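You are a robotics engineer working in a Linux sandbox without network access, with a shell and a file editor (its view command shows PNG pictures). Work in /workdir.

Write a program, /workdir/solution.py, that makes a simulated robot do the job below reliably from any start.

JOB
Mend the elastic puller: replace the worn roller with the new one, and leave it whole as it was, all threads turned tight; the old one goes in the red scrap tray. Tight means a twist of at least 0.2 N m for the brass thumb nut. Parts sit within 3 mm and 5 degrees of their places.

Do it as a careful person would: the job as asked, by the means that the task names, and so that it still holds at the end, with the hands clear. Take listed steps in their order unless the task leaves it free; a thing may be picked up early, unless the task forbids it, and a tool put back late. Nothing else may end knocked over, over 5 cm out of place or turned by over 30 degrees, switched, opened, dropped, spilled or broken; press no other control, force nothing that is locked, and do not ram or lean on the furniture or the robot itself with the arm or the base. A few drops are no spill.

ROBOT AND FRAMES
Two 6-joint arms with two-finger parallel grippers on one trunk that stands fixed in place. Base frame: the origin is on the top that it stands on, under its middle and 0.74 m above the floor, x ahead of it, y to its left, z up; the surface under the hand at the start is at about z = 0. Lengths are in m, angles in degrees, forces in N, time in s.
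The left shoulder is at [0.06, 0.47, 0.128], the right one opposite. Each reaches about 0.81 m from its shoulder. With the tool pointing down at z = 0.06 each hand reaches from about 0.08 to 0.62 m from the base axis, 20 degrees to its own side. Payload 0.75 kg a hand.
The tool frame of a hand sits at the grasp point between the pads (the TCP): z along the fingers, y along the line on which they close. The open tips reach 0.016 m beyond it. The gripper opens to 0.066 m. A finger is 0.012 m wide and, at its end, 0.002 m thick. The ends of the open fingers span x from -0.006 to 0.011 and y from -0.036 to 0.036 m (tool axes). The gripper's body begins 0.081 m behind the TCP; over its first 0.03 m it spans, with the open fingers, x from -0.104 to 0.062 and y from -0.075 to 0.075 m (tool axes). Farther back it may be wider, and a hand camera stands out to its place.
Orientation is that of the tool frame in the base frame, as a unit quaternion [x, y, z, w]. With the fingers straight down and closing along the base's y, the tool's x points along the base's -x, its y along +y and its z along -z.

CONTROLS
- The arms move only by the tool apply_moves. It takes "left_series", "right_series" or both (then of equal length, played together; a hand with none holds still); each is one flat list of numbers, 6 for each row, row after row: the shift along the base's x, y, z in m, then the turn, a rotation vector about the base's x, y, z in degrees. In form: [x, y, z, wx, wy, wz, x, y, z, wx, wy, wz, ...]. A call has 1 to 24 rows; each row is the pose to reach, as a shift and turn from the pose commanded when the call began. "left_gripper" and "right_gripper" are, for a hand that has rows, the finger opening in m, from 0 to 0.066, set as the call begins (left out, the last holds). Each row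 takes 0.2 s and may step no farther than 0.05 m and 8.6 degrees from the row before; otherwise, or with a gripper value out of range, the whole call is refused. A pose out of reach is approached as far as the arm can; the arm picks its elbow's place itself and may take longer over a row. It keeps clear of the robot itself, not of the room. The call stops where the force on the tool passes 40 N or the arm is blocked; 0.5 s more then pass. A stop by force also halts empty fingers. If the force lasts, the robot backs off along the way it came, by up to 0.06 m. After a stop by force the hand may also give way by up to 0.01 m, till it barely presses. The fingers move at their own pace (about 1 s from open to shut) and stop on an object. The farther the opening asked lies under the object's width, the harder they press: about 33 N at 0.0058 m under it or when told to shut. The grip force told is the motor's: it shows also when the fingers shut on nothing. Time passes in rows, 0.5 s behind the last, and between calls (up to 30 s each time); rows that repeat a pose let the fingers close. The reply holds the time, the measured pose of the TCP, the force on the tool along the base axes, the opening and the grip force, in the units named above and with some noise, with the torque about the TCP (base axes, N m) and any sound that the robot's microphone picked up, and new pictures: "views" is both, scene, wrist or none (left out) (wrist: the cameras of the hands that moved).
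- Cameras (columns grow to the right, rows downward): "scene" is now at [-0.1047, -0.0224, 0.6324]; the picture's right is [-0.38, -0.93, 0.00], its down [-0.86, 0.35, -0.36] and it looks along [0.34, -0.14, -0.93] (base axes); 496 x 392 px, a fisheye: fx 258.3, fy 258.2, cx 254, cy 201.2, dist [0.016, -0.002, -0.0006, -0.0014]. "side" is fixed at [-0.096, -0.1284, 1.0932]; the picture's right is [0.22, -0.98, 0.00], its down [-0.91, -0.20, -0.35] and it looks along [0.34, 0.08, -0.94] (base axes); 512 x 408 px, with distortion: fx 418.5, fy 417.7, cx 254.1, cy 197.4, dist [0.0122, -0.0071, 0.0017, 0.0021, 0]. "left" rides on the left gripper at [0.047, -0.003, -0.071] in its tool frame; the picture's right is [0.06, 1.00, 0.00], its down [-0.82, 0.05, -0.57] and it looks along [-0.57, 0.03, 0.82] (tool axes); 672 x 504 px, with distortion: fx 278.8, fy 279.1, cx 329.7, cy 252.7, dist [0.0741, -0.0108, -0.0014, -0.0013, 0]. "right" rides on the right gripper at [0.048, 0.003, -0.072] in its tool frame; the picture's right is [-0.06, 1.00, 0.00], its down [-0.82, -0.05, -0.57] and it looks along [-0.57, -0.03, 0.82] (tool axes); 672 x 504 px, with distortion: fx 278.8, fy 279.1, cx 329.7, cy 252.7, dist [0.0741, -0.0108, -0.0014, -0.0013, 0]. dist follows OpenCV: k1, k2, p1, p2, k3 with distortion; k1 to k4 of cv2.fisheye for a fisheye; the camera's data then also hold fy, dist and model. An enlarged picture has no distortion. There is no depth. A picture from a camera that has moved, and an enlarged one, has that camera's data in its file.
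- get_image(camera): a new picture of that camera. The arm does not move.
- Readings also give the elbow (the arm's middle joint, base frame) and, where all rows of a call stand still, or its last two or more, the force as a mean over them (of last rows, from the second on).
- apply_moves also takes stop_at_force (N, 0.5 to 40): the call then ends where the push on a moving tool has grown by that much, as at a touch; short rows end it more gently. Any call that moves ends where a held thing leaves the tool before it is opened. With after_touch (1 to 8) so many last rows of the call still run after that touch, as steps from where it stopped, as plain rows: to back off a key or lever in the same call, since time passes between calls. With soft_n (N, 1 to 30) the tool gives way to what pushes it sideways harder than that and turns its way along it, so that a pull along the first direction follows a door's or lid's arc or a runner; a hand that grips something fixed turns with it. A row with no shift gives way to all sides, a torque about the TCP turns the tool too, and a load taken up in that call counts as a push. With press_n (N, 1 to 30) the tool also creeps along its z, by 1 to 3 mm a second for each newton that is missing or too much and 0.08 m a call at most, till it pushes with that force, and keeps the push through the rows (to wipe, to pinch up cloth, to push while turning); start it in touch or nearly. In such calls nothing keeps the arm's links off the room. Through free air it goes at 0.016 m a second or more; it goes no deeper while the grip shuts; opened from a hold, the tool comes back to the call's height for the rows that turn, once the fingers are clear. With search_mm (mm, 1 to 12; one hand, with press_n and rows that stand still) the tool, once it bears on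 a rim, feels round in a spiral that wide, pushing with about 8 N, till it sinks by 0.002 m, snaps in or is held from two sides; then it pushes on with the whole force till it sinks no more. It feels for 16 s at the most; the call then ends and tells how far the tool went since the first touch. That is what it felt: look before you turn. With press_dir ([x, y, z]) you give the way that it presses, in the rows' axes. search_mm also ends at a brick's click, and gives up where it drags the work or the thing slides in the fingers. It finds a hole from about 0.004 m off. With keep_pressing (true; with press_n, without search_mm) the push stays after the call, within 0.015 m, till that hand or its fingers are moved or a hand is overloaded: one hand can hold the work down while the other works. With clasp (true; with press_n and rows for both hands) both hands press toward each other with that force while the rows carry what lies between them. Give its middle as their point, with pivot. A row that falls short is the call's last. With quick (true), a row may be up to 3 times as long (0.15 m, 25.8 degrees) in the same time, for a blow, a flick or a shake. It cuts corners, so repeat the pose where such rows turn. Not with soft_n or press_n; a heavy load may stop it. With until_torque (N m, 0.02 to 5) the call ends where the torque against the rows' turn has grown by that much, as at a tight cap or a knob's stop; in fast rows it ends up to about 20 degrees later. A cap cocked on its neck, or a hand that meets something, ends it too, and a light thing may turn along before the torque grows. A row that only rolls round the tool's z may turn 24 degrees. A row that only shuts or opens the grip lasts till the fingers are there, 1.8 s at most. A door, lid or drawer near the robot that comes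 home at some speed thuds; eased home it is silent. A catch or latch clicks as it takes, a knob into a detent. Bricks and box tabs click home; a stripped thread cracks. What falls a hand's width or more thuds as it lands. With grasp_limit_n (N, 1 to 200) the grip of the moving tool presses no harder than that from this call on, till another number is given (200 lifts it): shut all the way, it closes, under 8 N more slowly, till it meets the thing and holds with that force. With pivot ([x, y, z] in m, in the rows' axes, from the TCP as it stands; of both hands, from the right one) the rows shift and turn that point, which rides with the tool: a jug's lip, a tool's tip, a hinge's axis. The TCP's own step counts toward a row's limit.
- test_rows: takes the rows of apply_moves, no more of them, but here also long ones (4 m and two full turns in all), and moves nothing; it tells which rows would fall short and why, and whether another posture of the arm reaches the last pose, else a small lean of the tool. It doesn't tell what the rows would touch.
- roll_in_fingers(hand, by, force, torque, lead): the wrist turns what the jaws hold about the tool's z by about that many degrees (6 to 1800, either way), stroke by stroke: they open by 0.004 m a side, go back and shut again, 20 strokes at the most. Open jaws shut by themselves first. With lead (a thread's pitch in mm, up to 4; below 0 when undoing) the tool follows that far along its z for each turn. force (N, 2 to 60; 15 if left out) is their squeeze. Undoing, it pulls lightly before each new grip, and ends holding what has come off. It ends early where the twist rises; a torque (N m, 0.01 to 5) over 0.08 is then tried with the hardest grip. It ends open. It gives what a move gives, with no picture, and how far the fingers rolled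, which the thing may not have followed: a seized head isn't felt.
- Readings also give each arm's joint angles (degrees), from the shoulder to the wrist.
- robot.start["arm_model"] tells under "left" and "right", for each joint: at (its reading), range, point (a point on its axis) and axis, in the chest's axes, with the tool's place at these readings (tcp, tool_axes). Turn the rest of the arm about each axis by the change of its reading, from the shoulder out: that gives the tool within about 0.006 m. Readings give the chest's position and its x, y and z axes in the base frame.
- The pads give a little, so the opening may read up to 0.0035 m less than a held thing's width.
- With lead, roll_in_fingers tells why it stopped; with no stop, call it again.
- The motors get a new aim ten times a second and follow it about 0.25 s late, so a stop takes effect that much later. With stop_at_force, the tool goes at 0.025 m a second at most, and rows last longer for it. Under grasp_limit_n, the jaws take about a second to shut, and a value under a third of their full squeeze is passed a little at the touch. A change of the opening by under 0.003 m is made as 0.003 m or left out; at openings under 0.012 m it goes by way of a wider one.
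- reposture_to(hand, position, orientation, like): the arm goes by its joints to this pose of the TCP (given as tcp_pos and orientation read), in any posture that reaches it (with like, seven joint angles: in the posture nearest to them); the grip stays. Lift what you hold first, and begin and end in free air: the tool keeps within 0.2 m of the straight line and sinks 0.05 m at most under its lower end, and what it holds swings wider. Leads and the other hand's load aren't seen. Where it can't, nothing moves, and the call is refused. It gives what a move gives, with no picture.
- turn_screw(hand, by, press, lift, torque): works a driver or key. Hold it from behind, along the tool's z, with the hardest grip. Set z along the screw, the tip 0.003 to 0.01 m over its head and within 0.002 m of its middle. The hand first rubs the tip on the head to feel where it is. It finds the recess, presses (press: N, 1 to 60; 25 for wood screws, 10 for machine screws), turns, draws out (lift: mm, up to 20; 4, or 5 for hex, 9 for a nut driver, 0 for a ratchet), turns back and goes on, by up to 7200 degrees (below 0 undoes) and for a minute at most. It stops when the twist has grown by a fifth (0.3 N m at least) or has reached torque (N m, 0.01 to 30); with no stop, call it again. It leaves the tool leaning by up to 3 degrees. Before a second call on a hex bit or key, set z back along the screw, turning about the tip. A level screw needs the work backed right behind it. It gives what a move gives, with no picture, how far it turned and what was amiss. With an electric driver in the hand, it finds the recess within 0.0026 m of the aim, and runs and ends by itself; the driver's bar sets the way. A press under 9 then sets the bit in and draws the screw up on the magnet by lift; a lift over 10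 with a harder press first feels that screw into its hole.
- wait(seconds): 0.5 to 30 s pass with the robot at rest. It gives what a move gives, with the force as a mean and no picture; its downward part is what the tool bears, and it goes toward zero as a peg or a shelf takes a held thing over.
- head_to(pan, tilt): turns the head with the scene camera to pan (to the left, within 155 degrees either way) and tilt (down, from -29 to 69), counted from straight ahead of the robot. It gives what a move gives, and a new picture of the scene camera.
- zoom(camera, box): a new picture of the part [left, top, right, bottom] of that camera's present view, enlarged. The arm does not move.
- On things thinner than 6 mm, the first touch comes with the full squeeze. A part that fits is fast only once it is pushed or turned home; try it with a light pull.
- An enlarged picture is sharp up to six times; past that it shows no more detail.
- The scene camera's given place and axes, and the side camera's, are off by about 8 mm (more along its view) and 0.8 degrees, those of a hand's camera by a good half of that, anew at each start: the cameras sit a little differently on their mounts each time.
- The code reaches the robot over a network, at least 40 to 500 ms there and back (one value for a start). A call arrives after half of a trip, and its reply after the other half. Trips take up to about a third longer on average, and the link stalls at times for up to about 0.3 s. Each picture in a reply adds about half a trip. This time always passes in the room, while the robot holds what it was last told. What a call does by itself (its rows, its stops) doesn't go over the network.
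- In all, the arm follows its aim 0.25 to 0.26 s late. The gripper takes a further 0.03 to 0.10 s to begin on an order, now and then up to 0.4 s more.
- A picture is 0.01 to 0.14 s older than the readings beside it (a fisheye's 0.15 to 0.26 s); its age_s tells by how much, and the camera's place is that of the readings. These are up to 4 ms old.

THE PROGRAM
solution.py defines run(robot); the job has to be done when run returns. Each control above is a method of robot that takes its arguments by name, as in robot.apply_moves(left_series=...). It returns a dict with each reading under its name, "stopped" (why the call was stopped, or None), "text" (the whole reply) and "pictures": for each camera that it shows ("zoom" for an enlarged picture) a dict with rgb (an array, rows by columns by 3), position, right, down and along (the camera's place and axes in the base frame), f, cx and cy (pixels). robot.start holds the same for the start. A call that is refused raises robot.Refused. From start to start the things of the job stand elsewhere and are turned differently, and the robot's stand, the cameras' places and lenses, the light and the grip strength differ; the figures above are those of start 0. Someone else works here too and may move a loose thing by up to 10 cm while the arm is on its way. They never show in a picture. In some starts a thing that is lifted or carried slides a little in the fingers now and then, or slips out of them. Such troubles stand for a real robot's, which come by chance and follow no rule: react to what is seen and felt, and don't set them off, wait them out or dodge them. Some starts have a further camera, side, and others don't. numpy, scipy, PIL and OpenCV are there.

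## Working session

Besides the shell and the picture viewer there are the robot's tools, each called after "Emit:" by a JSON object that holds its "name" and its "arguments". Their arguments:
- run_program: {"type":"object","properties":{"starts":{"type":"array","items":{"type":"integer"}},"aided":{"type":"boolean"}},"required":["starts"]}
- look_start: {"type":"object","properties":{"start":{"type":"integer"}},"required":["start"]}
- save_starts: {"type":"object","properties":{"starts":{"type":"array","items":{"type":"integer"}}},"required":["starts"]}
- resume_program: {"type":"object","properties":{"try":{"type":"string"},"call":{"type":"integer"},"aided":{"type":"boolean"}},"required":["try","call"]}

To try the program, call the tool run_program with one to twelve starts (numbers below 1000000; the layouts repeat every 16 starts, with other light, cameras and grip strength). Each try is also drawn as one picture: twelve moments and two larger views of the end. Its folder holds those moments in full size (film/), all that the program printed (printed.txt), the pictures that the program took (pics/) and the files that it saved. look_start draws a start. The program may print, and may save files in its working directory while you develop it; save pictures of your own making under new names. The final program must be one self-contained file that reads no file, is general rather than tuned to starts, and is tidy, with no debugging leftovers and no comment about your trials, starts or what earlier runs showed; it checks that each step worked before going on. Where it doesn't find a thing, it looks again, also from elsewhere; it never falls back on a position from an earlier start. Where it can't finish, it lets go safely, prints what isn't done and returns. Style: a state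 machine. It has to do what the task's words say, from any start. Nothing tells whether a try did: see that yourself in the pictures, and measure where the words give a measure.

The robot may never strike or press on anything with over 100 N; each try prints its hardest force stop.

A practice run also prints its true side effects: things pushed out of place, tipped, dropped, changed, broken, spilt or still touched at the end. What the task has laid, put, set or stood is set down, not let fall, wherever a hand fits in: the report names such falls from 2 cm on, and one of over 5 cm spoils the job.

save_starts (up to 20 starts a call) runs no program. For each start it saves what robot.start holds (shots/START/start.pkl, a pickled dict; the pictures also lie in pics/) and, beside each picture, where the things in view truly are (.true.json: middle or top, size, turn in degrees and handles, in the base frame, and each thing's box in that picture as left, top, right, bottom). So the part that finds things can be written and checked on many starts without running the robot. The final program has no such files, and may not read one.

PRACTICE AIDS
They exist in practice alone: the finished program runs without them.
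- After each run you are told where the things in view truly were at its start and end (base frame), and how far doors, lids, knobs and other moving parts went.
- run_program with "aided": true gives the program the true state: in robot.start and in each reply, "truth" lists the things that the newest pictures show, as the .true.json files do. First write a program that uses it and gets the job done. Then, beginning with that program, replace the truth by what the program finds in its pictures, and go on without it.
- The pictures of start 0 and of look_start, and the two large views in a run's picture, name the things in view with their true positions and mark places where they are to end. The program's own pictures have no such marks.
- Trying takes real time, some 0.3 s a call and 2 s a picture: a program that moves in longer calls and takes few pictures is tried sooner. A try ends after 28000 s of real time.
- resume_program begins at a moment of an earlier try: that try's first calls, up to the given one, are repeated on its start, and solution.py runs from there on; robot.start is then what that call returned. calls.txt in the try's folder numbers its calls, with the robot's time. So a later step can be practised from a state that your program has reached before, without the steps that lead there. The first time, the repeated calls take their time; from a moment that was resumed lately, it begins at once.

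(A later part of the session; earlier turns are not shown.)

```bash
cd /workdir; cat src/50_scene.py
```

```text
# ---------------------------------------------------------------- finding things by their colour

HUES = {"red": (5, 24, 0.35, 9), "orange": (-45, 18, 0.45, 9), "brown": (-35, 25, 0.2, -0.3),
        "yellow": (-82, 18, 0.4, 9), "blue": (140, 35, 0.3, 9)}
BENCH_TO_GREY = np.array([0.10, 0.125, 0.0])


def tints(view):
    """For each pixel the logarithms of red over green, of blue over green, and of green."""
    levels = np.log(cv2.GaussianBlur(view.smooth, (0, 0), 0.8) + 10)
    return np.dstack([levels[..., 0] - levels[..., 1], levels[..., 2] - levels[..., 1], levels[..., 1]])


def bench_tint(views):
    """The commonest greenish tint in the part of these views that the fingers leave free."""
    samples = np.vstack([tints(view)[:view.height // 3:3, ::3].reshape(-1, 3) for view in views])
    green = (-samples[:, :2].mean(1)).clip(0.01, 0.15)
    counts, reds, blues = np.histogram2d(*samples[:, :2].T, 120, [(-0.6, 0.6)] * 2, weights=green ** 2)
    red, blue = np.unravel_index(cv2.GaussianBlur(counts, (0, 0), 1.5).argmax(), counts.shape)
    return np.median(samples[norm(samples[:, :2] - [reds[red], blues[blue]], axis=1) < 0.04], axis=0)


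def coloured(tint, colour):
    """Which of these tints, taken relative to the bench's, are of a colour."""
    if colour == "bench":
        return (tint[..., :2].mean(-1) < 0.04) & (np.abs(tint[..., 0] - tint[..., 1]) < 0.16) & (tint[..., 2] > -1.3)
    red, blue, light = np.moveaxis(tint - BENCH_TO_GREY, -1, 0)
    strength = np.hypot(red, blue)
    if colour == "white":
        return (strength < 0.1) & (light > -0.4)
    if colour == "black":
        return (strength < 0.16) & (red + blue > -0.12) & (light < -0.3)
    hue, leeway, least, lightest = HUES[colour]
    return (np.abs(wrap(np.arctan2(blue, red) / DEG - hue)) < leeway) & (strength > least) & (light < lightest)


def level_grid(xs, ys, z, cell):
    """Points of a level grid; its rows run along x and its columns along y."""
    x, y = np.meshgrid(np.arange(*xs, cell), np.arange(*ys, cell), indexing="ij")
    return np.dstack([x, y, 0 * x + z]).astype(float)


def within(points, half):
    """Which points lie over a disc or, where `half` has two sizes, over a rectangle."""
    if half[0] == half[1]:
        return norm(points[..., :2], axis=-1) <= half[0]
    return (np.abs(points[..., :2]) <= half).all(-1)


def footprint(half, yaw, cell, size):
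    span = (-size * cell, size * cell + 0.1)
    return within(level_grid(span, span, 0, cell) @ rot(UP * yaw * DEG), half).astype(np.float32)


def likely_places(mask, cell, half, count):
    """Where a mask fills a footprint and not its surroundings: a list of (merit, row, column, yaw)."""
    half, merits = np.array(half, float), []
    size, yaws = int((norm(half) + 19) / cell), [0] if half[0] == half[1] else range(-90, 90, 6)
    for yaw in yaws:
        inner = footprint(half, yaw, cell, size)
        outer = footprint(half + 13, yaw, cell, size) - footprint(half + 5, yaw, cell, size)
        kernel = inner / inner.sum() - 0.6 * outer / outer.sum()
        merits.append(cv2.filter2D(mask.astype(np.float32), -1, kernel, borderType=cv2.BORDER_CONSTANT))
    best, turn, places = np.max(merits, 0), np.argmax(merits, 0), []
    for _ in range(count):
        _, merit, _, (column, row) = cv2.minMaxLoc(best)
        places.append((merit, row, column, yaws[turn[row, column]]))
        cv2.circle(best, (column, row), int(half.max() / cell) + 2, -1, -1)
    return places


def puller_guesses(view, puller):
    """Poses in the base frame where a view from the head shows something like the puller, the likeliest first."""
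    grid = level_grid((60, 600), (-500, 300), 113, 3)
    pixels = view.project(carry(inv(view.told), grid.reshape(-1, 3))).reshape(*grid.shape[:2], 2)
    colours = view.sample(view.smooth, pixels) + 20
    blue = ((np.log(colours[..., 2] / colours[..., 0]) - 0.3) / 0.5).clip(0, 1) * view.shows(pixels)
    fits = [search(view, puller, inv(view.told) @ upright(*grid[row, column, :2], 0, yaw + flip), spread([15, 15, 8], [1, 1, 6]), 6)
            for merit, row, column, yaw in likely_places(blue, 3, (13, 45), 3) if merit > 0.15 for flip in (0, 180)]
    places = [view.told @ fit.seen for fit in sorted(fits, key=lambda fit: -fit.share) if fit.share > 0.5]
    return [upright(*place[:2, 3], 0, yaw_of(place)) for place in places]


# ---------------------------------------------------------------- what is known of the bench

class Scene:
    """The puller, its parts, the tray, and a map of the bench round them.

    Its views are those of the hand's camera, with their `camera` pose in the world and the hand's `covers`.
    """

    CELL, XS, YS = 3.0, (-420, 330), (-450, 360)
    GAP = 28.0

    def __init__(self):
        self.frame, self.parts, self.built = frame_shape(), make_parts(), {}
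        self.tray = Thing("scrap tray", tray_shape(), "red", (54.7, 45), 30, 180)
        self.grid = level_grid(self.XS, self.YS, 0, self.CELL)
        self.bare, self.heights = np.zeros(self.grid.shape[:2], bool), np.zeros(self.grid.shape[:2])
        self.robot, self.tint = Shape(), None

    def puller(self, but=None):
        """The frame with the parts that are on it."""
        fitted = tuple(part.fitted and part is not but for part in self.parts)
        if fitted not in self.built:
            shape = self.frame
            for part in (part for part, on in zip(self.parts, fitted) if on):
                shape = shape.plus(part.shape, part.home[:3, 3])
            self.built[fitted] = shape
        return self.built[fitted]

    def loose(self, but=None):
        """The things that lie about at known places."""
        things = [self.tray] + [part for part in self.parts if not part.fitted]
        return [thing for thing in things if thing.pose is not None and thing is not but]

    def covers(self, view, but):
        world = inv(view.camera)
        others = [(thing.shape, world @ thing.pose, 0.0) for thing in self.loose(but)]
        return view.covers + [(self.puller(but), world, 0.0)] + others

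    def in_tray(self, place, margin=0.0):
        return self.tray.pose is not None and within(carry(inv(self.tray.pose), place[:3, 3]), self.tray.half - margin)

    def footprints(self, margin, but=None):
        taken = within(self.grid + [9, 0, 0], np.array([43, 94]) + margin)
        for thing in self.loose(but):
            taken |= within(carry(inv(thing.pose), self.grid), thing.half + margin)
        return taken

    def tints_at(self, view, z):
        """A view's tints, relative to the bench's, laid out on the map at height z; and where they count."""
        small = self.grid[::2, ::2].reshape(-1, 3) + UP * z
        ahead = carry(inv(view.camera), small)
        open_ = view.shows(view.project(ahead)) & (ahead[:, 2] > 0.55 * norm(ahead, axis=1))
        for cover, where, margin in view.covers + [(self.puller(), inv(view.camera), 1.0)]:
            back = inv(where)
            open_[open_] = ~cover.hides(back[:3, 3], carry(back, ahead[open_]), margin)
        open_ = open_.reshape(self.grid[::2, ::2].shape[:2]).repeat(2, 0).repeat(2, 1)
        pixels = view.project(carry(inv(view.camera), self.grid.reshape(-1, 3) + UP * z))
        return view.sample(tints(view), pixels.reshape(*open_.shape, 2)) - self.tint, open_

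    def chart(self, views):
        """Maps where the bench is bare. Tape counts as bare."""
        self.tint = bench_tint(views) if self.tint is None else self.tint
        self.bare[:] = False
        for view in views:
            tint, open_ = self.tints_at(view, 0)
            flat = (open_ & (coloured(tint, "bench") | coloured(tint, "yellow"))).astype(np.uint8)
            flat = cv2.morphologyEx(cv2.medianBlur(flat, 3), cv2.MORPH_CLOSE, np.ones((3, 3)))
            self.bare |= cv2.morphologyEx(flat, cv2.MORPH_OPEN, np.ones((5, 5))) > 0
        _, labels, sizes, _ = cv2.connectedComponentsWithStats((self.bare | self.footprints(10)).astype(np.uint8))
        self.bare &= sizes[labels, cv2.CC_STAT_AREA] > 1000

    def raise_heights(self):
        """What is neither bare nor known is taken to rise steeply from its rim, as a leaning leaflet does."""
        strange = ~(self.bare | self.footprints(14))
        depth = cv2.distanceTransform(strange.astype(np.uint8), cv2.DIST_L2, 3) * self.CELL
        self.heights = (2.0 * depth).clip(0, 270)

    def cell_of(self, points):
        index = ((points[..., :2] - [self.XS[0], self.YS[0]]) / self.CELL).round().astype(int)
        return tuple(np.moveaxis(index.clip(0, np.array(self.bare.shape) - 1), -1, 0))

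    def clearance(self, points, but=None):
        """How near these points come to anything but the bench."""
        gaps = [self.puller(but).distance(points).min(), self.robot.distance(points).min()]
        gaps += [thing.shape.distance(carry(inv(thing.pose), points)).min() for thing in self.loose(but)]
        heights = self.heights[self.cell_of(points)]
        return min(*gaps, np.where(heights > 12, 0.45 * (points[:, 2] - heights), 99).min())

    def locate(self, thing, view, guess, shift, radius, tilt=0.7, spin=2.0):
        """Fits a thing near a guessed pose; gives its pose in the world and the fit."""
        seen, prior = inv(view.camera) @ guess, spread(shift, [tilt, tilt, spin])
        turns = np.arange(-spin, spin + 0.1, 6) if thing.period and spin > 5 else [0]
        fit = search(view, thing.shape, seen, prior, radius, self.covers(view, thing), 3, spins(turns))
        return view.camera @ fit.seen, fit

    def stands_free(self, thing, place):
        """Whether a thing could be at this place: in no other thing, and with bench or known things round it."""
        for other in self.loose(thing):
            if other is not self.tray and within(carry(inv(other.pose), place[:3, 3]), other.half + 4):
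                return False
        local = carry(inv(place), self.grid)
        rim = within(local, thing.half + 24) & ~within(local, thing.half + 12)
        return (self.bare | self.footprints(6, thing))[rim].mean() > 0.4

    def sightings(self, thing, view):
        """Places where a view shows a thing standing on the bench or in the tray: a list of (merit, pose)."""
        tint, open_ = self.tints_at(view, thing.height * (0.6 if thing is self.tray else 0.9))
        found = []
        for merit, row, column, yaw in likely_places(coloured(tint, thing.colour) & open_, self.CELL, thing.half, 4):
            guess = upright(*self.grid[row, column, :2], 0, yaw)
            if merit < 0.25 or not self.stands_free(thing, guess):
                continue
            if thing is not self.tray and self.in_tray(guess):
                guess = raised(guess, TRAY_FLOOR)
            for turn in (0, 90) if thing is self.tray else (0,):
                place, fit = self.locate(thing, view, guess @ upright(0, 0, 0, turn), (8, 8, 0.7), 10,
                                         spin=45 if thing.period == 90 else 6)
                if fit.share > 0.55 and fit.count > 30:
                    found.append((fit.share * fit.count ** 0.25 * merit ** 0.5, upright(*place[:2, 3], guess[2, 3], yaw_of(place))))
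        return found

    def parking_places(self, part):
        """Poses at which a part would stand free on the bench, the nearest to the puller first."""
        taken = (~self.bare | self.footprints(0, part)).astype(np.float32)
        size, places = int((norm(part.half) + 1.5 * self.GAP) / self.CELL), []
        for yaw in (0, 90) if part.period == 180 else (0,):
            kernel = footprint(part.half + self.GAP, yaw, self.CELL, size)
            free = cv2.filter2D(taken, -1, kernel, borderType=cv2.BORDER_REPLICATE) < 3
            places += [(x, y, yaw) for x, y, _ in self.grid[::4, ::4][free[::4, ::4]]]
        places.sort(key=lambda place: np.hypot(*place[:2]) + 1.5 * max(place[0] + 20, 0) + 1.5 * max(place[1] - 40, 0))
        return [upright(x, y, 0, yaw) for x, y, yaw in places]
```

```bash
cd /workdir; cat src/60_job.py
```

```text
# ---------------------------------------------------------------- the job

def noise_at(point, shift=0.15, turn=0.04):
    """Scatter of the world's pose as the camera sees it, from a hand that is at this point."""
    lever = np.eye(6)
    lever[:3, 3:] = np.cross(np.eye(3), point)
    return lever @ np.linalg.inv(spread(shift, turn)) @ lever.T


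def at_height(frame, z):
    return raised(frame, z - frame[2, 3])


class Job:
    """A state machine: each state does one step, checks it, and returns the next state."""

    CRUISE = 182.0
    CALIBRATION_POSES = [(0, 0, 205, 60), (0, -60, 190, 100), (0, 40, 190, 0), (0, 0, 185, -50), (0, 0, 180, 180)]
    STATIONS = [(150, -190, 0), (220, -80, 0), (320, -130, 0), (410, -220, 0), (330, -330, 90), (200, -260, 90), (260, -90, 90)]
    STROKE = 150.0

    def __init__(self, robot):
        self.robot, self.hand, self.scene = robot, Hand(robot), Scene()
        self.wheel, *self.nuts, self.bridge, self.flange, self.worn, self.new = self.scene.parts
        self.part, self.hold, self.grasped = None, None, None
        self.fast = {self.wheel, *self.nuts}
        self.setbacks = 0
        self.state = self.find_puller

    def run(self):
        while self.state:
            self.step()

    def step(self):
        try:
            self.state = self.state()
        except Setback as setback:
            print(f"{self.state.__name__}: {setback}")
            self.setbacks += 1
            self.state = None

    # ------------------------------------------------------------ looking

    def look(self, radius=0, motions=spins([0])):
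        """Takes a picture from the hand and refines the calibration on the puller, if that is in view."""
        hand, calibration = self.hand, self.hand.calibration
        view = hand.look()
        tool = inv(calibration.seat())
        view.covers = [(finger_bulk(hand.width), tool, 1.5)]
        covers = view.covers + ([] if self.hold is None else [(self.part.shape, tool @ self.hold, 2.0)])

        def world(errors):
            return inv(calibration.tool(hand.joints, errors) @ calibration.seat(errors))

        noise, puller = noise_at(hand.tool[:3, 3]), self.scene.puller()
        guess, prior = calibration.expect(world, noise)
        view.fit = search(view, puller, guess, prior, radius, covers, 4, motions) if radius else Fit(view, puller, guess, prior, covers)
        if view.fit.share > 0.6 and view.fit.count > 80:
            calibration.learn(world, view.fit, noise)
        view.camera = hand.tool @ calibration.seat()
        return view

    def look_at_fingers(self):
        """Finds how the camera sits on the hand."""
        hand, calibration = self.hand, self.hand.calibration
        view, shape, noise = hand.look(), finger_shape(hand.width), np.linalg.inv(spread(0.1, 0.1))

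        def tool(errors):
            return inv(calibration.seat(errors))

        guess, prior = calibration.expect(tool, noise)
        fit = Fit(view, shape, guess, prior, (), (5, 3, 2, 1.5), strongest_shift(view, shape, guess, 18, 1.5))
        if fit.share > 0.85:
            calibration.learn(tool, fit, noise)
        return fit.share > 0.85

    def look_at_held(self):
        """Measures how the part sits in the fingers."""
        view, part = self.look(), self.part
        seat = self.hand.calibration.seat()
        guess = inv(seat) @ self.grasped
        fit = search(view, part.shape, guess, spread((1.5, 1.5, 0.5), (0.5, 0.5, 3)), 8, view.covers)
        if fit.share < 0.55:
            raise Setback(f"the {part.name} is not in the fingers as it was")
        self.hold = seat @ fit.seen
        return fit

    # ------------------------------------------------------------ planning and moving

    def room(self, tool, part):
        """How clear of everything else the open hand is at this pose and on its way up from it."""
        if not self.hand.reaches(tool):
            return -99.0
        points = carry(tool, hand_points(self.opening(part)))
        return self.scene.clearance(np.vstack([points + UP * rise for rise in (0, 8, 20, 40, 70, 110)]), part)

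    def roomiest(self, tools, part):
        """Of these tool poses, the number of the one with the most room and the least turning; None if none has room."""
        rooms = np.array([self.room(tool, part) for tool in tools])
        turns = np.array([abs(self.hand.last_joint(tool) - 30) for tool in tools])
        best = np.argmax(np.minimum(rooms, 12) - 0.02 * turns)
        return best if rooms[best] > 3.5 else None

    @staticmethod
    def opening(part):
        return part.width + 12

    @staticmethod
    def grasps(part, place):
        yaws = yaw_of(place) + np.array([-90, 90]) if part.period == 180 else range(-180, 180, 15)
        return [moved(hand_down(*place[:2, 3], place[2, 3] + part.grasp[1], yaw), [-part.grasp[0], 0, 0, 0, 0, 0]) for yaw in yaws]

    def plan_grasp(self, part, place):
        tools = self.grasps(part, place)
        best = self.roomiest(tools, part)
        if best is None:
            raise Setback(f"there is no room to grip the {part.name}")
        return tools[best]

    def plan_placing(self, place, period):
        """The pose for the held part at a place, turned so that the hand has room; None if it has none."""
        places = [place @ upright(0, 0, 0, yaw) for yaw in range(0, 360, period or 15)]
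        best = self.roomiest([place @ inv(self.hold) for place in places], self.part)
        return None if best is None else places[best]

    def travel(self, goal, height=CRUISE):
        """Goes up, across and down. Near the mast the hand does not turn."""
        mast, corners = self.hand.calibration.base()[:2, 3], []
        for end in (self.hand.tool, goal):
            top = at_height(end, max(height, end[2, 3]))
            out = top[:2, 3] - mast
            corners.append([top, pose((*(mast + out * max(1, 200 / norm(out))), top[2, 3]), top[:3, :3])])
        self.hand.glide(*corners[0], *corners[1][::-1], goal, step=35)

    def slide(self, goal, leg=8.0):
        """Moves along a pin or towards a surface in short legs; stops where it is held up, and tells whether it arrived."""
        hand = self.hand
        begin, end = hand.tool[2, 3], goal[2, 3]
        count = int(np.ceil(abs(end - begin) / leg))
        for z in np.linspace(begin, end, count + 1)[1:]:
            hand.glide(at_height(goal, z), step=4, free=False)
            if abs(hand.tool[2, 3] - z) > 3.5:
                return False
        return True

    def close_on(self, part, place):
        """Shuts the fingers and checks by their opening that the part is between them."""
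        hand = self.hand
        hand.grip(0)
        if not -4.5 < hand.width - part.width < 1.5:
            raise Setback(f"the fingers missed the {part.name}")
        self.hold = inv(hand.tool) @ place
        self.hold[1, 3] = 0
        self.grasped = self.hold

    def let_go(self):
        self.hand.grip(self.opening(self.part))
        self.hold = None

    # ------------------------------------------------------------ states

    def find_puller(self):
        hand, scene = self.hand, self.scene
        guesses = puller_guesses(View(self.robot.start["pictures"]["scene"]), scene.puller())
        if not guesses:
            raise Setback("the puller was not found")
        hand.calibration.told_base = inv(guesses[0])
        hand.take_aim()
        hand.settle()
        self.travel(hand_down(-30, -20, 240, 0), 310)
        self.look_at_fingers()
        self.look(70, spins(range(-15, 16, 3)))
        for place in self.CALIBRATION_POSES:
            hand.glide(hand_down(*place))
            view = self.look(20)
        self.look_at_fingers()
        if view.fit.share < 0.62:
            raise Setback("the puller was not recognised from close by")
        base = hand.calibration.base()
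        scene.robot = Shape().cylinder(55, 0, 700, *base[:2, 3]).cylinder(95, 0, 220, *carry(base, hand.chain.points[1])[:2])
        return self.survey

    def survey(self):
        """Looks over the bench from high up, maps it and finds what lies about."""
        hand, scene, views = self.hand, self.scene, []
        if self.hold is None:
            hand.grip(WIDE_OPEN)
        for x, y, yaw in self.STATIONS:
            self.travel(hand.calibration.base() @ hand_down(x, y, 305, yaw), 305)
            views.append(self.look(8))
        wanted = [scene.tray] + [part for part in scene.parts[::-1] if not part.fitted]
        for thing in wanted:
            thing.pose = None
        scene.chart(views)
        for thing in wanted:
            sightings = [sighting for view in views for sighting in scene.sightings(thing, view)]
            if not sightings:
                raise Setback(f"the {thing.name} was not found")
            thing.pose = max(sightings, key=lambda sighting: sighting[0])[1]
        scene.raise_heights()
        return self.choose

    def choose(self):
        """Picks the next step from what is known of the parts."""
        if self.worn.fitted:
            self.part = next(part for part in self.scene.parts if part.fitted)
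            return self.take_off
        if not self.scene.in_tray(self.worn.pose, 15):
            self.part = self.worn
            return self.pick_up
        for self.part in (self.new, self.flange, self.bridge, *self.nuts, self.wheel):
            if not self.part.fitted:
                return self.pick_up
        return self.finish

    def take_off(self):
        hand, part = self.hand, self.part
        grasp = self.plan_grasp(part, part.home)
        self.travel(at_height(grasp, 170))
        hand.grip(self.opening(part))
        self.look()
        if part in self.nuts:
            self.unscrew()
        else:
            hand.go(grasp, 0.7, 0.8, step=8)
            self.close_on(part, part.home)
        clear = at_height(hand.tool, part.pin_top + 10 + part.grasp[1])
        if part is self.wheel:
            self.pull_wheel()
        if not self.slide(clear):
            raise Setback(f"the {part.name} does not come off")
        part.fitted = False
        self.fast.discard(part)
        hand.glide(at_height(clear, self.CRUISE - 8))
        self.look_at_held()
        return self.set_down

    def pull_wheel(self):
        hand = self.hand
        begin = hand.tool
        for rise in range(6, 40, 3):
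            hand.glide(raised(begin, rise), step=5, free=False)
            if hand.tool[2, 3] > begin[2, 3] + 6:
                return
        raise Setback("the hand wheel does not come off")

    def over_stud(self, angle, z):
        """Turns the open hand to this angle of its last joint and centres it round the nut."""
        hand = self.hand
        hand.roll(angle)
        hand.go(hand_down(*self.part.home[:2, 3], z, yaw_of(hand.tool)), 0.5, 0.8, step=8)

    def comes_along(self):
        """Pulls lightly at the gripped nut and tells whether it is off its thread."""
        hand = self.hand
        aim, tool = hand.aim, hand.tool
        hand.send([aim + hand.calibration.joints(raised(tool, 7), hand.joints) - hand.joints] * 2)
        free = hand.tool[2, 3] > tool[2, 3] + 1.5
        if not free:
            hand.send([aim])
        return free

    def unscrew(self):
        hand, part = self.hand, self.part
        z = part.home[2, 3] + part.grasp[1]
        for stroke in range(16):
            self.over_stud(self.STROKE, z)
            self.close_on(part, raised(part.home, min(1.04 * stroke, 8)))
            hand.roll(-self.STROKE)
            z = hand.tool[2, 3]
            if self.comes_along():
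                return
            self.let_go()
        raise Setback(f"the {part.name} does not come off")

    def set_down(self):
        """Sets the held part down: the worn roller in the tray, any other on a free spot of the bench."""
        hand, scene, part = self.hand, self.scene, self.part
        places = [raised(scene.tray.pose, TRAY_FLOOR)] if part is self.worn else scene.parking_places(part)[::5]
        plans = (self.plan_placing(place, part.period if part is self.bridge else 0) for place in places[:60])
        place = next((plan for plan in plans if plan is not None), None)
        if place is None:
            raise Setback(f"there is no room to set the {part.name} down")
        self.travel(raised(place, 40) @ inv(self.hold))
        self.look_at_held()
        hand.go(raised(place, 10) @ inv(self.hold), 1.5, 1.0, 1.0, step=10)
        if not self.slide(raised(place, -1) @ inv(self.hold), 12):
            raise Setback(f"the {part.name} met something on its way down")
        self.let_go()
        hand.glide(raised(hand.tool, 42), step=10)
        seen, fit = scene.locate(part, self.look(), place, (3, 3, 0.7), 12)
        if fit.share < 0.55:
            raise Setback(f"the {part.name} is not where it was set down")
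        part.pose = upright(*seen[:2, 3], place[2, 3], yaw_of(seen))
        return self.choose

    def sight(self, part, radius):
        """Finds a loose part anew from close by."""
        seen, fit = self.scene.locate(part, self.look(), part.pose, (5, 5, 0.7), radius, spin=45 if part.period == 90 else 6)
        if fit.share < 0.6:
            raise Setback(f"the {part.name} is not where it was")
        part.pose = upright(*seen[:2, 3], part.pose[2, 3], yaw_of(seen))

    def pick_up(self):
        hand, part = self.hand, self.part
        self.travel(raised(self.plan_grasp(part, part.pose), 50))
        hand.grip(self.opening(part))
        self.sight(part, 25)
        grasp = self.plan_grasp(part, part.pose)
        above = at_height(grasp, part.pose[2, 3] + part.height + TIP + 6)
        hand.glide(at_height(grasp, hand.tool[2, 3]), above, step=10)
        before = part.pose
        self.sight(part, 10)
        grasp = pose((part.pose - before)[:3, 3]) @ grasp
        if part is self.bridge:
            grasp = part.pose @ inv(before) @ grasp
        hand.go(raised(grasp, 1), 0.7, 0.8, step=6)
        self.close_on(part, part.pose)
        hand.glide(raised(hand.tool, 25), step=8)
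        part.pose = None
        self.look_at_held()
        return self.set_down if part is self.worn else self.put_on

    def line_up(self, place):
        """Brings the held part's hole just over its pin."""
        hand, part = self.hand, self.part
        for height, leeway in ((10, 1.5), (2.5, 0.35)):
            over = at_height(place, part.pin_top + height)
            self.look_at_held()
            hand.go(over @ inv(self.hold), leeway, 2 * leeway, 0.6, self.hold[:3, 3], step=8, tries=20)

    def dip(self, depth):
        self.hand.nudge(np.r_[0, 0, -depth, 0, 0, 0], [0.15, 0.15, 1, 3 * DEG, 3 * DEG, DEG], self.hold[:3, 3], free=False)

    def underside(self):
        return (self.hand.tool @ self.hold)[2, 3]

    def put_on(self):
        hand, part = self.hand, self.part
        if part in self.nuts:
            place = part.home @ upright(0, 0, 0, self.STROKE + hand.last_joint(part.home @ inv(self.hold)))
        else:
            place = self.plan_placing(part.home, part.period)
        self.travel(at_height(place, part.pin_top + 22) @ inv(self.hold))
        self.line_up(place)
        if part in self.nuts:
            return self.screw_on
        self.dip(self.underside() - part.pin_top + 5)
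        if self.underside() > part.pin_top - 2.5:
            raise Setback(f"the {part.name} did not go onto the shaft")
        if part is self.wheel:
            return self.click_on
        self.slide(raised(place, -1.5) @ inv(self.hold))
        if self.underside() > place[2, 3] + 1.5:
            raise Setback(f"the {part.name} stuck on its way down")
        self.let_go()
        part.fitted = True
        hand.glide(at_height(hand.tool, 165), step=8)
        self.look()
        return self.choose

    def screw_on(self):
        return None

    def click_on(self):
        return None

    def finish(self):
        return None


def run(robot):
    Job(robot).run()
```

```bash
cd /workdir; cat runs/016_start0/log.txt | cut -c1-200
```

```text
== 0 find_puller None t=0 real 0
  look 5 0.84 n851 res [ 0.01  0.   -0.  ] at [-13.19 -21.26 238.22] yaw -0
  look 7 0.83 n746 res [-0.02 -0.05  0.03] at [ -2.1   -1.7  202.33] yaw 60
  look 9 0.81 n843 res [ 0.05 -0.07 -0.04] at [  0.2  -60.36 193.37] yaw 100
  look 11 0.81 n836 res [-0.01 -0.06 -0.11] at [ -1.59  42.45 186.75] yaw 0
  look 13 0.80 n714 res [ 0.18 -0.1  -0.06] at [  2.18  -1.61 187.03] yaw -50
  look 16 0.76 n681 res [-0.2  -0.22  0.09] at [ -0.36  -1.83 180.8 ] yaw -180
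  cal [-0.62  0.09  0.14 -0.51  0.23 -0.1  -0.04 -0.    1.28  2.61 -0.85 -0.01  0.   -0.01  9.69  1.53  1.48  0.    0.08  0.57] [-0.11  0.91  0.82 -0.27 -0.04 -0.11] [0.28 0.65 0.38 0.16 0.16 0.3 ]
== 17 survey None t=38 real 41
  look 21 0.85 n779 res [-0.07  0.15  0.22] at [-149.46  -78.49  310.36] yaw 1
  look 23 0.88 n978 res [ 0.03 -0.09  0.11] at [-78.69  33.99 301.66] yaw 1
  look 25 0.85 n747 res [ 0.21 -0.04 -0.07] at [ 22.28 -16.06 306.32] yaw 0
  look 27 0.00 n0 res [ 0. -0. -0.] at [ 111.62 -105.58  306.54] yaw 1
  look 30 0.82 n882 res [0.28 0.1  0.  ] at [  33.15 -215.48  309.24] yaw 91
  look 32 0.83 n970 res [-0.01 -0.06  0.51] at [ -98.32 -148.84  305.34] yaw 91
  look 34 0.81 n661 res [-0.07 -0.04  0.03] at [-38.27  23.88 300.71] yaw 91
  found [('scrap tray', array([-140.,  -80.,    0.]), -32), ('new roller', array([-13., 126.,   0.]), 21)]
== 34 choose None t=74 real 86
== 34 take_off hand wheel t=74 real 86
  look 37 0.82 n577 res [ 0.1   0.12 -0.01] at [  4.39   1.78 169.26] yaw 90
  grip [ -0.3    2.26 136.98] F[ 0.   0.4 -1.1] T0.03 w28.0
  !call 44 apply_moves ['heard: pop'] None
  slide True miss [ 0.44  0.29 -1.41] F[ 1.4  2.  -1.4] T0.04 w28.0
  look 48 0.87 n321 res [-0.05 -0.13  0.03] at [  0.4    2.11 173.73] yaw 90
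  held 0.65 [ 1.79  0.14 17.81] vs grasp [-0.14  0.47  0.18  0.54 -0.1   0.  ] w28.0
== 48 set_down hand wheel t=106 real 121
  look 51 0.45 n19 res [-0.11  0.   -0.02] at [-108.87   17.35   58.24] yaw -165
  held 0.79 [ 1.81  0.12 17.77] vs grasp [-0.12  0.45  0.22  0.64 -0.12  0.  ] w28.0
  slide True miss [0.16 1.11 0.93] F[0.8 1.7 3. ] T-0.14 w28.0
  look 57 0.54 n23 res [ 0.08  0.01 -0.01] at [-109.38   19.4    60.89] yaw -165
  locate hand wheel 0.66 n117 [-107.55   19.64    0.14] d [0.45 1.64 0.14] yaw 105.0
== 57 choose hand wheel t=123 real 146
== 57 take_off right thumb nut t=123 real 146
  look 61 0.84 n478 res [ 0.2   0.02 -0.09] at [ -0.21 -52.73 169.47] yaw 30
  grip [ -0.33 -53.9  138.77] F[4.7 5.8 2.3] T0.02 w24.0
  along False [ -0.03 -53.8  139.58] F[1.7 2.4 0.5] T-0.12 w24.0
  grip [ -0.32 -53.6  139.78] F[1.5 2.8 1.6] T-0.01 w24.8
  along False [  0.08 -54.   140.58] F[1.9 3.2 1.2] T-0.08 w24.8
  grip [ -0.32 -54.6  140.49] F[-0.2 -0.4 -0.3] T0.07 w24.8
  along False [ -1.12 -54.5  141.38] F[0.8 1.9 4.5] T-0.11 w24.8
  grip [ -0.32 -53.5  141.29] F[2.7 3.4 2.3] T-0.01 w24.0
  along False [ -0.11 -53.8  142.19] F[2.9 4.3 0. ] T-0.10 w24.0
  grip [ -0.21 -54.5  142.  ] F[-1.1 -1.  -0.3] T0.07 w24.8
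  along False [ -0.61 -54.1  142.79] F[ 0.  -0.5  1.9] T-0.12 w24.8
  grip [ -0.32 -53.4  142.38] F[4.1 3.7 1.9] T0.03 w24.8
  along False [  0.09 -53.7  143.48] F[0.4 1.2 0.7] T-0.10 w24.8
  grip [ -0.22 -53.3  143.38] F[2.2 1.8 1.3] T0.06 w24.0
  along False [  0.39 -53.8  144.29] F[3.1 3.7 2.6] T-0.11 w24.0
  grip [ -0.51 -54.1  144.09] F[-1.3 -1.5 -0.2] T0.03 w24.4
  along True [ -1.9  -55.71 147.31] F[-2.  -2.4 -4.4] T-0.11 w24.4
  slide True miss [ 0.22 -0.11 -0.07] F[ 2.3  2.3 -0.5] T-0.02 w24.4
  look 140 0.79 n551 res [ 0.1  -0.21 -0.08] at [ -2.21 -56.38 173.9 ] yaw -158
  held 0.84 [ 0.12  0.07 21.17] vs grasp [ 0.07 -0.04 -0.36  0.41 -0.03  0.  ] w24.4
== 140 set_down right thumb nut t=277 real 325
  look 144 0.56 n52 res [ 0.49 -0.12  0.1 ] at [ -24.37 -140.23   61.99] yaw -67
  held 0.86 [ 0.12  0.06 21.06] vs grasp [ 0.05 -0.04 -0.25 -0.17  0.14  0.  ] w24.4
  slide True miss [0.19 1.26 0.75] F[ 0.9 -1.4  3.6] T-0.02 w24.0
  look 152 0.41 n44 res [0.27 0.07 0.49] at [ -23.15 -135.24   63.85] yaw -67
  locate right thumb nut 0.95 n123 [ -23.53 -136.57   -0.33] d [ 0.47  1.43 -0.33] yaw 30.0
== 152 choose right thumb nut t=302 real 355
== 152 take_off left thumb nut t=302 real 355
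  look 156 0.88 n544 res [ 0.02 -0.04 -0.04] at [ -0.48  53.74 166.02] yaw 30
  go False 13 [0.16 0.   0.08]
  grip [ -0.04  53.7  139.18] F[-3.3 -5.3  0.9] T0.00 w24.0
  along False [ -0.23  53.8  140.19] F[-1.6 -2.7  0.3] T-0.10 w24.0
  grip [ -0.14  54.1  140.08] F[-2.5 -2.5  0.7] T0.13 w24.8
  along False [ -0.03  54.01 141.28] F[2.1 3.7 4.3] T-0.11 w24.8
  go False 13 [-0.13 -0.2   1.1 ]
  grip [ -0.23  53.8  142.38] F[-3.1 -3.9  0.3] T0.01 w24.8
  along False [ -0.13  54.1  143.09] F[1.8 3.3 3.6] T-0.13 w24.8
  grip [ -0.14  54.8  142.67] F[2.1 4.1 0.6] T-0.06 w24.0
  along False [  0.57  54.3  143.78] F[ 0.1 -0.9 -0.7] T-0.07 w24.0
  grip [ -0.13  54.2  144.18] F[ 0.7  1.2 -0.6] T0.00 w24.4
  along False [  0.47  54.4  145.17] F[3.3 5.7 1.7] T-0.10 w24.0
  grip [ -0.14  54.5  144.67] F[-0.1 -0.5 -1.1] T0.11 w24.8
  along False [  0.47  54.1  145.57] F[1.9 5.2 2.6] T-0.11 w24.8
  grip [ -0.03  53.7  145.48] F[-0.1 -1.2 -0.5] T-0.03 w24.8
  along False [ -0.43  53.8  146.27] F[3.8 8.6 5.4] T-0.13 w24.8
  grip [ -0.13  54.2  147.07] F[ 0.5  0.7 -0.5] T0.12 w24.0
  along True [ -1.02  52.29 150.49] F[-2.8 -4.3 -3.9] T-0.07 w24.0
  slide True miss [ 0.31 -0.   -0.91] F[3.1 5.8 1.4] T-0.02 w24.0
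  look 255 0.65 n268 res [-0.01 -0.1   0.02] at [ -0.91  53.59 173.39] yaw -150
  held 0.83 [-0.34  0.2  24.  ] vs grasp [ 0.2   0.04 -0.22  0.3   0.11 -0.  ] w24.0
== 255 set_down left thumb nut t=484 real 538
  look 258 0.00 n0 res [-0.  0. -0.] at [-156.26   40.7    66.03] yaw 30
  held 0.90 [-0.46  0.14 23.98] vs grasp [ 0.14 -0.08 -0.2   0.08  0.11  0.  ] w24.0
  slide True miss [0.51 1.78 1.27] F[ 0.4 -0.2 -0.1] T0.02 w24.0
  look 263 0.00 n0 res [ 0.  0. -0.] at [-154.96   46.14   66.47] yaw 31
  locate left thumb nut 0.95 n124 [-155.56   44.43   -0.08] d [ 0.44  2.43 -0.08] yaw 120.0
== 263 choose left thumb nut t=502 real 559
== 263 take_off bridge t=502 real 559
  look 266 0.88 n478 res [ 0.02  0.11 -0.07] at [ -0.05   2.01 169.86] yaw 90
  grip [ -0.16   2.88 123.53] F[1.9 2.4 0. ] T-0.01 w25.6
  slide True miss [-1.32 -1.33 -2.74] F[-1.3 -1.  -2.2] T0.00 w25.6
  look 276 0.84 n98 res [ 0.04 -0.04  0.16] at [ -0.03   3.12 170.99] yaw 90
  held 0.97 [ 2.69  0.11 17.48] vs grasp [-0.11  0.2   0.04 -0.05 -0.02 -0.11] w25.6
== 276 set_down bridge t=525 real 582
  look 279 0.92 n31 res [-1.3  -0.23 -0.4 ] at [ -21.57 -198.17   57.89] yaw 0
  held 0.99 [ 2.68  0.1  17.51] vs grasp [-0.1   0.21  0.01  0.04 -0.07 -0.11] w25.6
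  slide True miss [ 0.95 -0.59  1.06] F[-0.5 -1.5 -2.7] T0.06 w25.6
  look 285 0.47 n16 res [ 0.45 -0.28 -0.11] at [ -20.94 -199.38   60.86] yaw 0
  locate bridge 1.00 n191 [ -23.19 -198.53    0.24] d [ 0.81 -0.53  0.24] yaw -89.9
== 285 choose bridge t=540 real 601
== 285 take_off flange t=540 real 601
  look 288 0.81 n519 res [ 0.14  0.07 -0.37] at [  4.31   0.68 165.93] yaw 30
  grip [  2.26   0.92 109.53] F[4.6 5.9 1.6] T0.04 w44.4
  slide True miss [-0.49  0.46 -0.54] F[2.3 3.8 0.7] T0.02 w44.4
  look 300 0.85 n430 res [ 0.15  0.05 -0.37] at [  1.31   0.26 172.99] yaw 30
  held 0.84 [ 2.37  0.14 17.62] vs grasp [-0.09  0.11 -0.09 -0.06  0.24 -0.  ] w44.4
== 300 set_down flange t=567 real 625
  look 302 0.65 n21 res [-0.05  0.18  0.01] at [-108.73   89.84   57.91] yaw 15
  held 0.72 [ 2.31  0.14 17.63] vs grasp [-0.04  0.14 -0.1  -0.15  0.12  0.  ] w44.4
  slide True miss [1.35 1.2  1.1 ] F[2.1 3.4 2.2] T0.08 w44.4
  look 309 0.61 n23 res [-0.16  0.34 -0.06] at [-104.11   91.49   57.6 ] yaw 15
  locate flange 0.80 n101 [-106.72   90.98    0.28] d [1.28 0.98 0.28] yaw -15.0
== 309 choose flange t=582 real 642
== 309 take_off worn roller t=582 real 642
  look 312 0.87 n641 res [-0.02  0.13  0.05] at [  3.94   0.54 172.42] yaw 45
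  grip [ 2.08  2.27 93.54] F[ 0.1 -0.3 -0.8] T0.08 w38.4
  slide True miss [-0.53  0.04  0.21] F[ 1.3  1.5 -0.3] T-0.03 w38.4
  look 327 0.83 n364 res [-0.02  0.04 -0.03] at [  1.73   1.93 173.25] yaw 45
  held 0.92 [ 3.36  0.32 27.64] vs grasp [-0.37  0.09 -0.11 -0.44  0.78  0.17] w38.4
== 327 set_down worn roller t=614 real 671
  look 329 0.00 n0 res [ 0.  0. -0.] at [-137.73  -76.99   73.37] yaw 43
  held 0.93 [ 3.38  0.29 27.51] vs grasp [-0.36  0.06  0.02 -0.42  0.63  0.14] w38.4
  slide True miss [1.08 1.98 1.69] F[1.5 5.1 0.2] T0.02 w38.4
  look 335 0.00 n0 res [ 0. -0.  0.] at [-136.2   -73.86   76.49] yaw 43
  locate worn roller 0.92 n174 [-139.13  -78.1     4.58] d [1.19 1.66 0.58] yaw -1.8
== 335 choose worn roller t=628 real 686
== 335 pick_up new roller t=628 real 686
  look 339 0.53 n69 res [-0.1  -0.05  0.37] at [-13.84 125.29  73.6 ] yaw 75
  locate new roller 0.92 n204 [-13.33 126.17  -0.08] d [-0.12  0.09 -0.08] yaw 30.6
  look 341 0.53 n55 res [-0.11  0.1   0.18] at [-10.84 129.19  47.87] yaw 75
  locate new roller 0.94 n208 [-13.33 126.26  -0.3 ] d [ 0.    0.08 -0.3 ] yaw 30.5
  go True 11 [0.34 0.21 0.09]
  grip [-12.47 128.6   29.09] F[-1.9 -4.2  0.8] T0.00 w38.4
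  look 355 0.43 n49 res [-0.1  -0.22  0.4 ] at [-12.86 126.9   47.7 ] yaw 75
  held 0.95 [ 2.22  0.19 29.47] vs grasp [ 0.    0.27 -0.37 -0.08  0.34  0.03] w38.4
== 355 put_on new roller t=658 real 711
  look 357 0.85 n391 res [-0.04  0.05 -0.06] at [  2.85   1.93 184.01] yaw 44
  held 0.97 [ 2.14  0.12 29.5 ] vs grasp [ 0.11  0.27 -0.4  -0.1   0.14  0.02] w38.4
  look 359 0.82 n354 res [0.05 0.08 0.09] at [  0.87   0.38 168.33] yaw 44
  held 0.95 [ 2.14  0.12 29.51] vs grasp [ 0.1   0.27 -0.41 -0.12  0.16  0.05] w38.4
  lined [  0.11  -0.12 132.39] tilt 0.1 F[ 0.   0.2 -0.9] T0.03 w38.4
  dip 7.4 [ -0.29   0.41 125.43] F[-1.2  0.4 -1. ] T-0.08 w38.4
  slide True miss [0.09 0.44 1.32] F[0.6 3.1 2.1] T-0.02 w38.4
  look 373 0.89 n702 res [-0.09 -0.    0.1 ] at [  1.11   0.57 164.96] yaw 45
== 373 choose new roller t=688 real 745
== 373 pick_up flange t=688 real 745
  look 376 0.73 n37 res [-0.23  0.26 -0.15] at [-105.19   94.52   69.42] yaw 15
  locate flange 0.88 n111 [-106.78   91.01    0.37] d [-0.06  0.03  0.37] yaw -15.0
  look 378 0.56 n15 res [-0.07 -0.05 -0.06] at [-105.31   88.35   34.21] yaw 15
  locate flange 0.80 n102 [-106.76   91.26   -0.11] d [ 0.02  0.25 -0.11] yaw -15.0
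  grip [-104.82   92.12   18.85] F[-1.5 -3.3  0.9] T-0.06 w44.4
  look 382 0.55 n18 res [-0.07  0.11 -0.03] at [-104.96   91.44   41.73] yaw 15
  held 0.75 [ 2.66  0.12 19.19] vs grasp [-0.61 -0.22 -0.32 -0.25  0.39 -0.  ] w44.4
== 382 put_on flange t=702 real 760
  look 384 0.82 n457 res [ 0.07  0.03 -0.05] at [  4.75  -1.54 170.71] yaw 30
  held 0.83 [ 2.6   0.13 19.19] vs grasp [-0.56 -0.18 -0.33 -0.14  0.34 -0.  ] w44.4
  look 387 0.81 n399 res [ 0.12 -0.01 -0.15] at [  1.88   1.86 160.63] yaw 30
  held 0.84 [ 2.61  0.12 19.16] vs grasp [-0.56 -0.19 -0.3  -0.15  0.33  0.  ] w44.4
  lined [  0.11   0.02 132.21] tilt 0.4 F[ 0.3 -0.1 -1.7] T0.07 w44.4
  dip 7.2 [  0.09   0.02 124.36] F[ 1.  -1.5 -1.7] T0.05 w44.4
  slide True miss [0.01 0.34 1.26] F[-0.3 -0.9 -0.3] T0.06 w44.4
  look 401 0.78 n504 res [ 0.03 -0.04 -0.12] at [  3.25   1.78 164.95] yaw 30
== 401 choose flange t=732 real 796
== 401 pick_up bridge t=732 real 796
  look 404 0.59 n21 res [ 0.27 -0.33 -0.14] at [ -19.33 -197.76   69.65] yaw -0
  locate bridge 1.00 n188 [ -22.9  -198.31    0.18] d [0.29 0.22 0.18] yaw -89.9
  look 406 0.00 n0 res [-0. -0. -0.] at [ -20.47 -199.63   33.11] yaw 0
  locate bridge 0.98 n179 [ -22.87 -198.33    0.21] d [ 0.04 -0.02  0.21] yaw -89.9
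  grip [ -20.02 -198.59   19.1 ] F[-0.3 -0.2  0.3] T-0.05 w25.6
  look 412 0.49 n16 res [ 0.5  -0.4  -0.21] at [ -20.64 -198.62   45.25] yaw 0
  held 0.98 [ 2.7   0.14 19.49] vs grasp [-0.14  0.16 -0.39  0.06 -0.03 -0.02] w25.6
== 412 put_on bridge t=748 real 812
  look 415 0.79 n96 res [-0.1  -0.05  0.09] at [  0.6    3.71 167.16] yaw 90
  held 0.96 [ 2.7   0.15 19.53] vs grasp [-0.15  0.17 -0.42 -0.02 -0.04 -0.03] w25.6
  look 417 0.71 n86 res [-0.05  0.02  0.16] at [ -0.52   2.63 158.23] yaw 90
  held 0.95 [ 2.7   0.15 19.51] vs grasp [-0.15  0.17 -0.41 -0.03 -0.03 -0.02] w25.6
  lined [  0.21   0.19 132.34] tilt 0.5 F[3.4 5.7 0.5] T0.02 w25.6
  dip 7.3 [  0.23  -0.29 125.39] F[1.7 2.  0.1] T0.03 w25.6
  slide True miss [0.21 0.53 1.12] F[3.  5.4 4. ] T0.04 w25.6
  look 432 0.85 n453 res [-0.45  0.11 -0.11] at [  0.3    1.94 165.2 ] yaw 90
== 432 choose bridge t=780 real 845
== 432 pick_up right thumb nut t=780 real 845
  look 436 0.49 n51 res [0.36 0.14 0.52] at [ -21.83 -134.12   75.06] yaw -75
  locate right thumb nut 0.96 n125 [ -23.46 -136.51   -0.42] d [ 0.06  0.06 -0.42] yaw 30.8
  look 438 0.72 n50 res [ 0.36 -0.51  0.11] at [ -23.98 -137.32   40.33] yaw -75
  locate right thumb nut 0.84 n109 [ -23.63 -136.4    -0.17] d [-0.16  0.11 -0.17] yaw 30.8
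  grip [ -23.67 -136.02   23.8 ] F[-0.2 -2.2  0.5] T0.04 w24.8
  look 445 0.59 n51 res [ 0.31 -0.32 -0.  ] at [ -23.1  -135.16   50.85] yaw -75
  held 0.80 [-0.87  0.1  24.21] vs grasp [-0.03 -0.49 -0.41  0.14 -0.02  0.01] w24.8
== 445 put_on right thumb nut t=802 real 861
  look 449 0.73 n458 res [-0.31 -0.02  0.14] at [ -0.62 -53.16 167.76] yaw -157
  held 0.81 [-0.72  0.06 24.11] vs grasp [-0.03 -0.34 -0.31  0.37  0.01 -0.  ] w24.8
  look 451 0.75 n420 res [-0.15 -0.03  0.17] at [  0.54 -52.08 158.21] yaw -157
  held 0.82 [-0.74  0.07 24.17] vs grasp [-0.03 -0.36 -0.37  0.4   0.01 -0.  ] w24.8
  lined [  0.29 -54.06 126.92] tilt 0.3 F[ 2.3  2.1 -0.4] T0.09 w24.8
== 454 screw_on right thumb nut t=822 real 880
== END 454 setbacks 0
```

```bash
cd /workdir; tail -40 runs/016_start3/log.txt | cut -c1-200; ls runs/016_start0 | grep '^c'; cat dev/lib.py dev/viz.py
```

```text
  held 0.83 [ 0.44 -0.15 22.34] vs grasp [-0.11  0.29 -0.27  0.33 -0.06 -0.  ] w24.6
== 229 set_down left thumb nut t=416 real 475
  look 232 0.00 n0 res [-0. -0.  0.] at [ -72.96 -126.     64.21] yaw 96
  held 0.75 [ 0.32 -0.1  22.17] vs grasp [-0.07  0.16 -0.11  0.05 -0.04  0.01] w24.6
  slide True miss [1.12 0.74 0.76] F[0.8 0.  0.1] T0.00 w24.6
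  look 237 0.00 n0 res [-0. -0. -0.] at [ -70.69 -123.61   65.63] yaw 96
  locate left thumb nut 0.91 n117 [ -70.93 -125.29   -0.34] d [ 1.07  0.71 -0.34] yaw -165.0
== 237 choose left thumb nut t=430 real 493
== 237 take_off bridge t=430 real 493
  look 240 0.86 n426 res [ 0.09 -0.02 -0.09] at [ -0.64   5.06 165.62] yaw 90
  grip [  0.53   3.91 124.26] F[ 1.8  1.4 -0.8] T-0.07 w25.6
  slide True miss [-0.14 -0.13 -1.29] F[-2.  -1.7 -2.9] T0.00 w25.6
  look 250 0.83 n105 res [-0.04  0.06  0.17] at [  1.45   5.42 173.24] yaw 90
  held 0.93 [ 3.84 -0.16 18.57] vs grasp [ 0.16  0.24 -0.34 -0.03  0.   -0.01] w25.6
== 250 set_down bridge t=450 real 515
  look 252 0.00 n0 res [-0.  0.  0.] at [-157.73   -0.69   61.56] yaw 90
  held 0.96 [ 3.79 -0.16 18.51] vs grasp [ 0.16  0.28 -0.28  0.02  0.    0.01] w25.6
  slide True miss [0.73 0.97 0.59] F[1.5 3.  0. ] T0.04 w25.6
  look 258 0.00 n0 res [-0. -0.  0.] at [-154.69    1.02   62.66] yaw 90
  locate bridge 1.00 n170 [-155.79   -4.93    0.19] d [0.21 1.07 0.19] yaw -0.1
== 258 choose bridge t=463 real 529
== 258 take_off flange t=463 real 529
  look 261 0.81 n522 res [-0.05 -0.05 -0.26] at [  2.2   -1.06 167.86] yaw 30
  grip [  1.88   1.06 109.74] F[-1.2 -0.6  0.8] T0.04 w44.5
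  slide True miss [-0.25  0.18  0.26] F[0.3 1.  0.3] T0.06 w44.5
  look 278 0.82 n389 res [-0.08 -0.05 -0.14] at [  0.07  -0.03 173.97] yaw 30
  held 0.75 [ 2.37 -0.25 17.74] vs grasp [-0.03 -0.3  -0.01 -0.14  0.19 -0.  ] w44.5
== 278 set_down flange t=494 real 558
  look 280 0.00 n0 res [-0.  0. -0.] at [-129.11 -134.6    60.86] yaw 15
  held 0.77 [ 2.38 -0.17 17.81] vs grasp [-0.08 -0.24 -0.07 -0.12  0.3   0.01] w44.5
  slide True miss [0.4  0.27 0.93] F[0.  0.1 0.7] T-0.02 w44.5
  look 286 0.00 n0 res [-0. -0.  0.] at [-130.09 -137.19   61.6 ] yaw 15
  locate flange 0.82 n104 [-132.02 -137.72    0.39] d [-0.02  0.28  0.39] yaw -15.0
== 286 choose flange t=508 real 571
== 286 take_off worn roller t=508 real 571
  look 289 0.85 n641 res [-0.01  0.03  0.06] at [  1.11   1.08 165.5 ] yaw 45
  grip [ 0.97  1.28 94.38] F[ 4.2  4.4 -0.1] T0.00 w38.4
  slide False miss [ -0.36  -0.15 -70.01] F[ 5.6  6.3 -1.9] T0.02 w38.4
take_off: the worn roller does not come off
== END 293 setbacks 1
c0000.pkl
c0017.pkl
c0034.pkl
c0048.pkl
c0057.pkl
c0140.pkl
c0152.pkl
c0255.pkl
c0263.pkl
c0276.pkl
c0285.pkl
c0300.pkl
c0309.pkl
c0327.pkl
c0335.pkl
c0355.pkl
c0373.pkl
c0382.pkl
c0401.pkl
c0412.pkl
c0432.pkl
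c0445.pkl
c0454.pkl
calls.txt
import sys,pickle,glob
for f in ['src/10_geometry.py','src/20_models.py','src/30_vision.py','src/40_arm.py','src/50_scene.py','dev/bundle.py','dev/viz.py']:
    exec(compile(open('/workdir/'+f).read(),f,'exec'))
np.set_printoptions(linewidth=200,precision=2,suppress=True)
def load(run,n):
    d=pickle.load(open(f'/workdir/runs/{run}/v{n:03d}.pkl','rb'))
    rgb=cv2.imread(f'/workdir/runs/{run}/v{n:03d}.png')[:,:,::-1].copy()
    d['view']=View(dict(rgb=rgb,position=[0,0,0],right=[1,0,0],down=[0,1,0],along=[0,0,1],**d['lens']));return d
import cv2, numpy as np
def draw(view,items,box=None,s=3,gamma=0.7):
    """items: list of (pixels, hits or None)"""
    x0,y0,x1,y1=box or (0,0,view.width,view.height)
    im=view.rgb[y0:y1,x0:x1]; im=(255*(im/255.)**gamma).astype(np.uint8)
    im=np.ascontiguousarray(cv2.resize(im,None,fx=s,fy=s,interpolation=cv2.INTER_CUBIC))
    for px,h in items:
        for i,(u,v) in enumerate(px):
            c=(0,255,255) if h is None else ((0,255,0) if h[i]>0.3 else (255,0,0))
            if abs(u)<5000 and abs(v)<5000: cv2.circle(im,(int(((u-x0+.5)*s-.5)*16),int(((v-y0+.5)*s-.5)*16)),14 if s>1.5 else 8,c,-1,cv2.LINE_AA,4)
    return im
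def sheet(ims,cols,out='/tmp/m.png'):
    h=max(i.shape[0] for i in ims);w=max(i.shape[1] for i in ims)
    M=np.zeros((h*((len(ims)+cols-1)//cols),w*cols,3),np.uint8)
    for k,i in enumerate(ims): M[k//cols*h:k//cols*h+i.shape[0],k%cols*w:k%cols*w+i.shape[1]]=i
    cv2.imwrite(out,M[:,:,::-1])
def ticks(im,box,s,step=20):
    x0,y0,x1,y1=box
    for x in range(-(-x0//step)*step,x1,step):
        X=int((x-x0+.5)*s); cv2.line(im,(X,0),(X,8),(255,0,0)); cv2.putText(im,str(x),(X-12,20),0,.4,(255,0,0))
    for y in range(-(-y0//step)*step,y1,step):
        Y=int((y-y0+.5)*s); cv2.line(im,(0,Y),(8,Y),(255,0,0)); cv2.putText(im,str(y),(10,Y+4),0,.4,(255,0,0))
    return im
```

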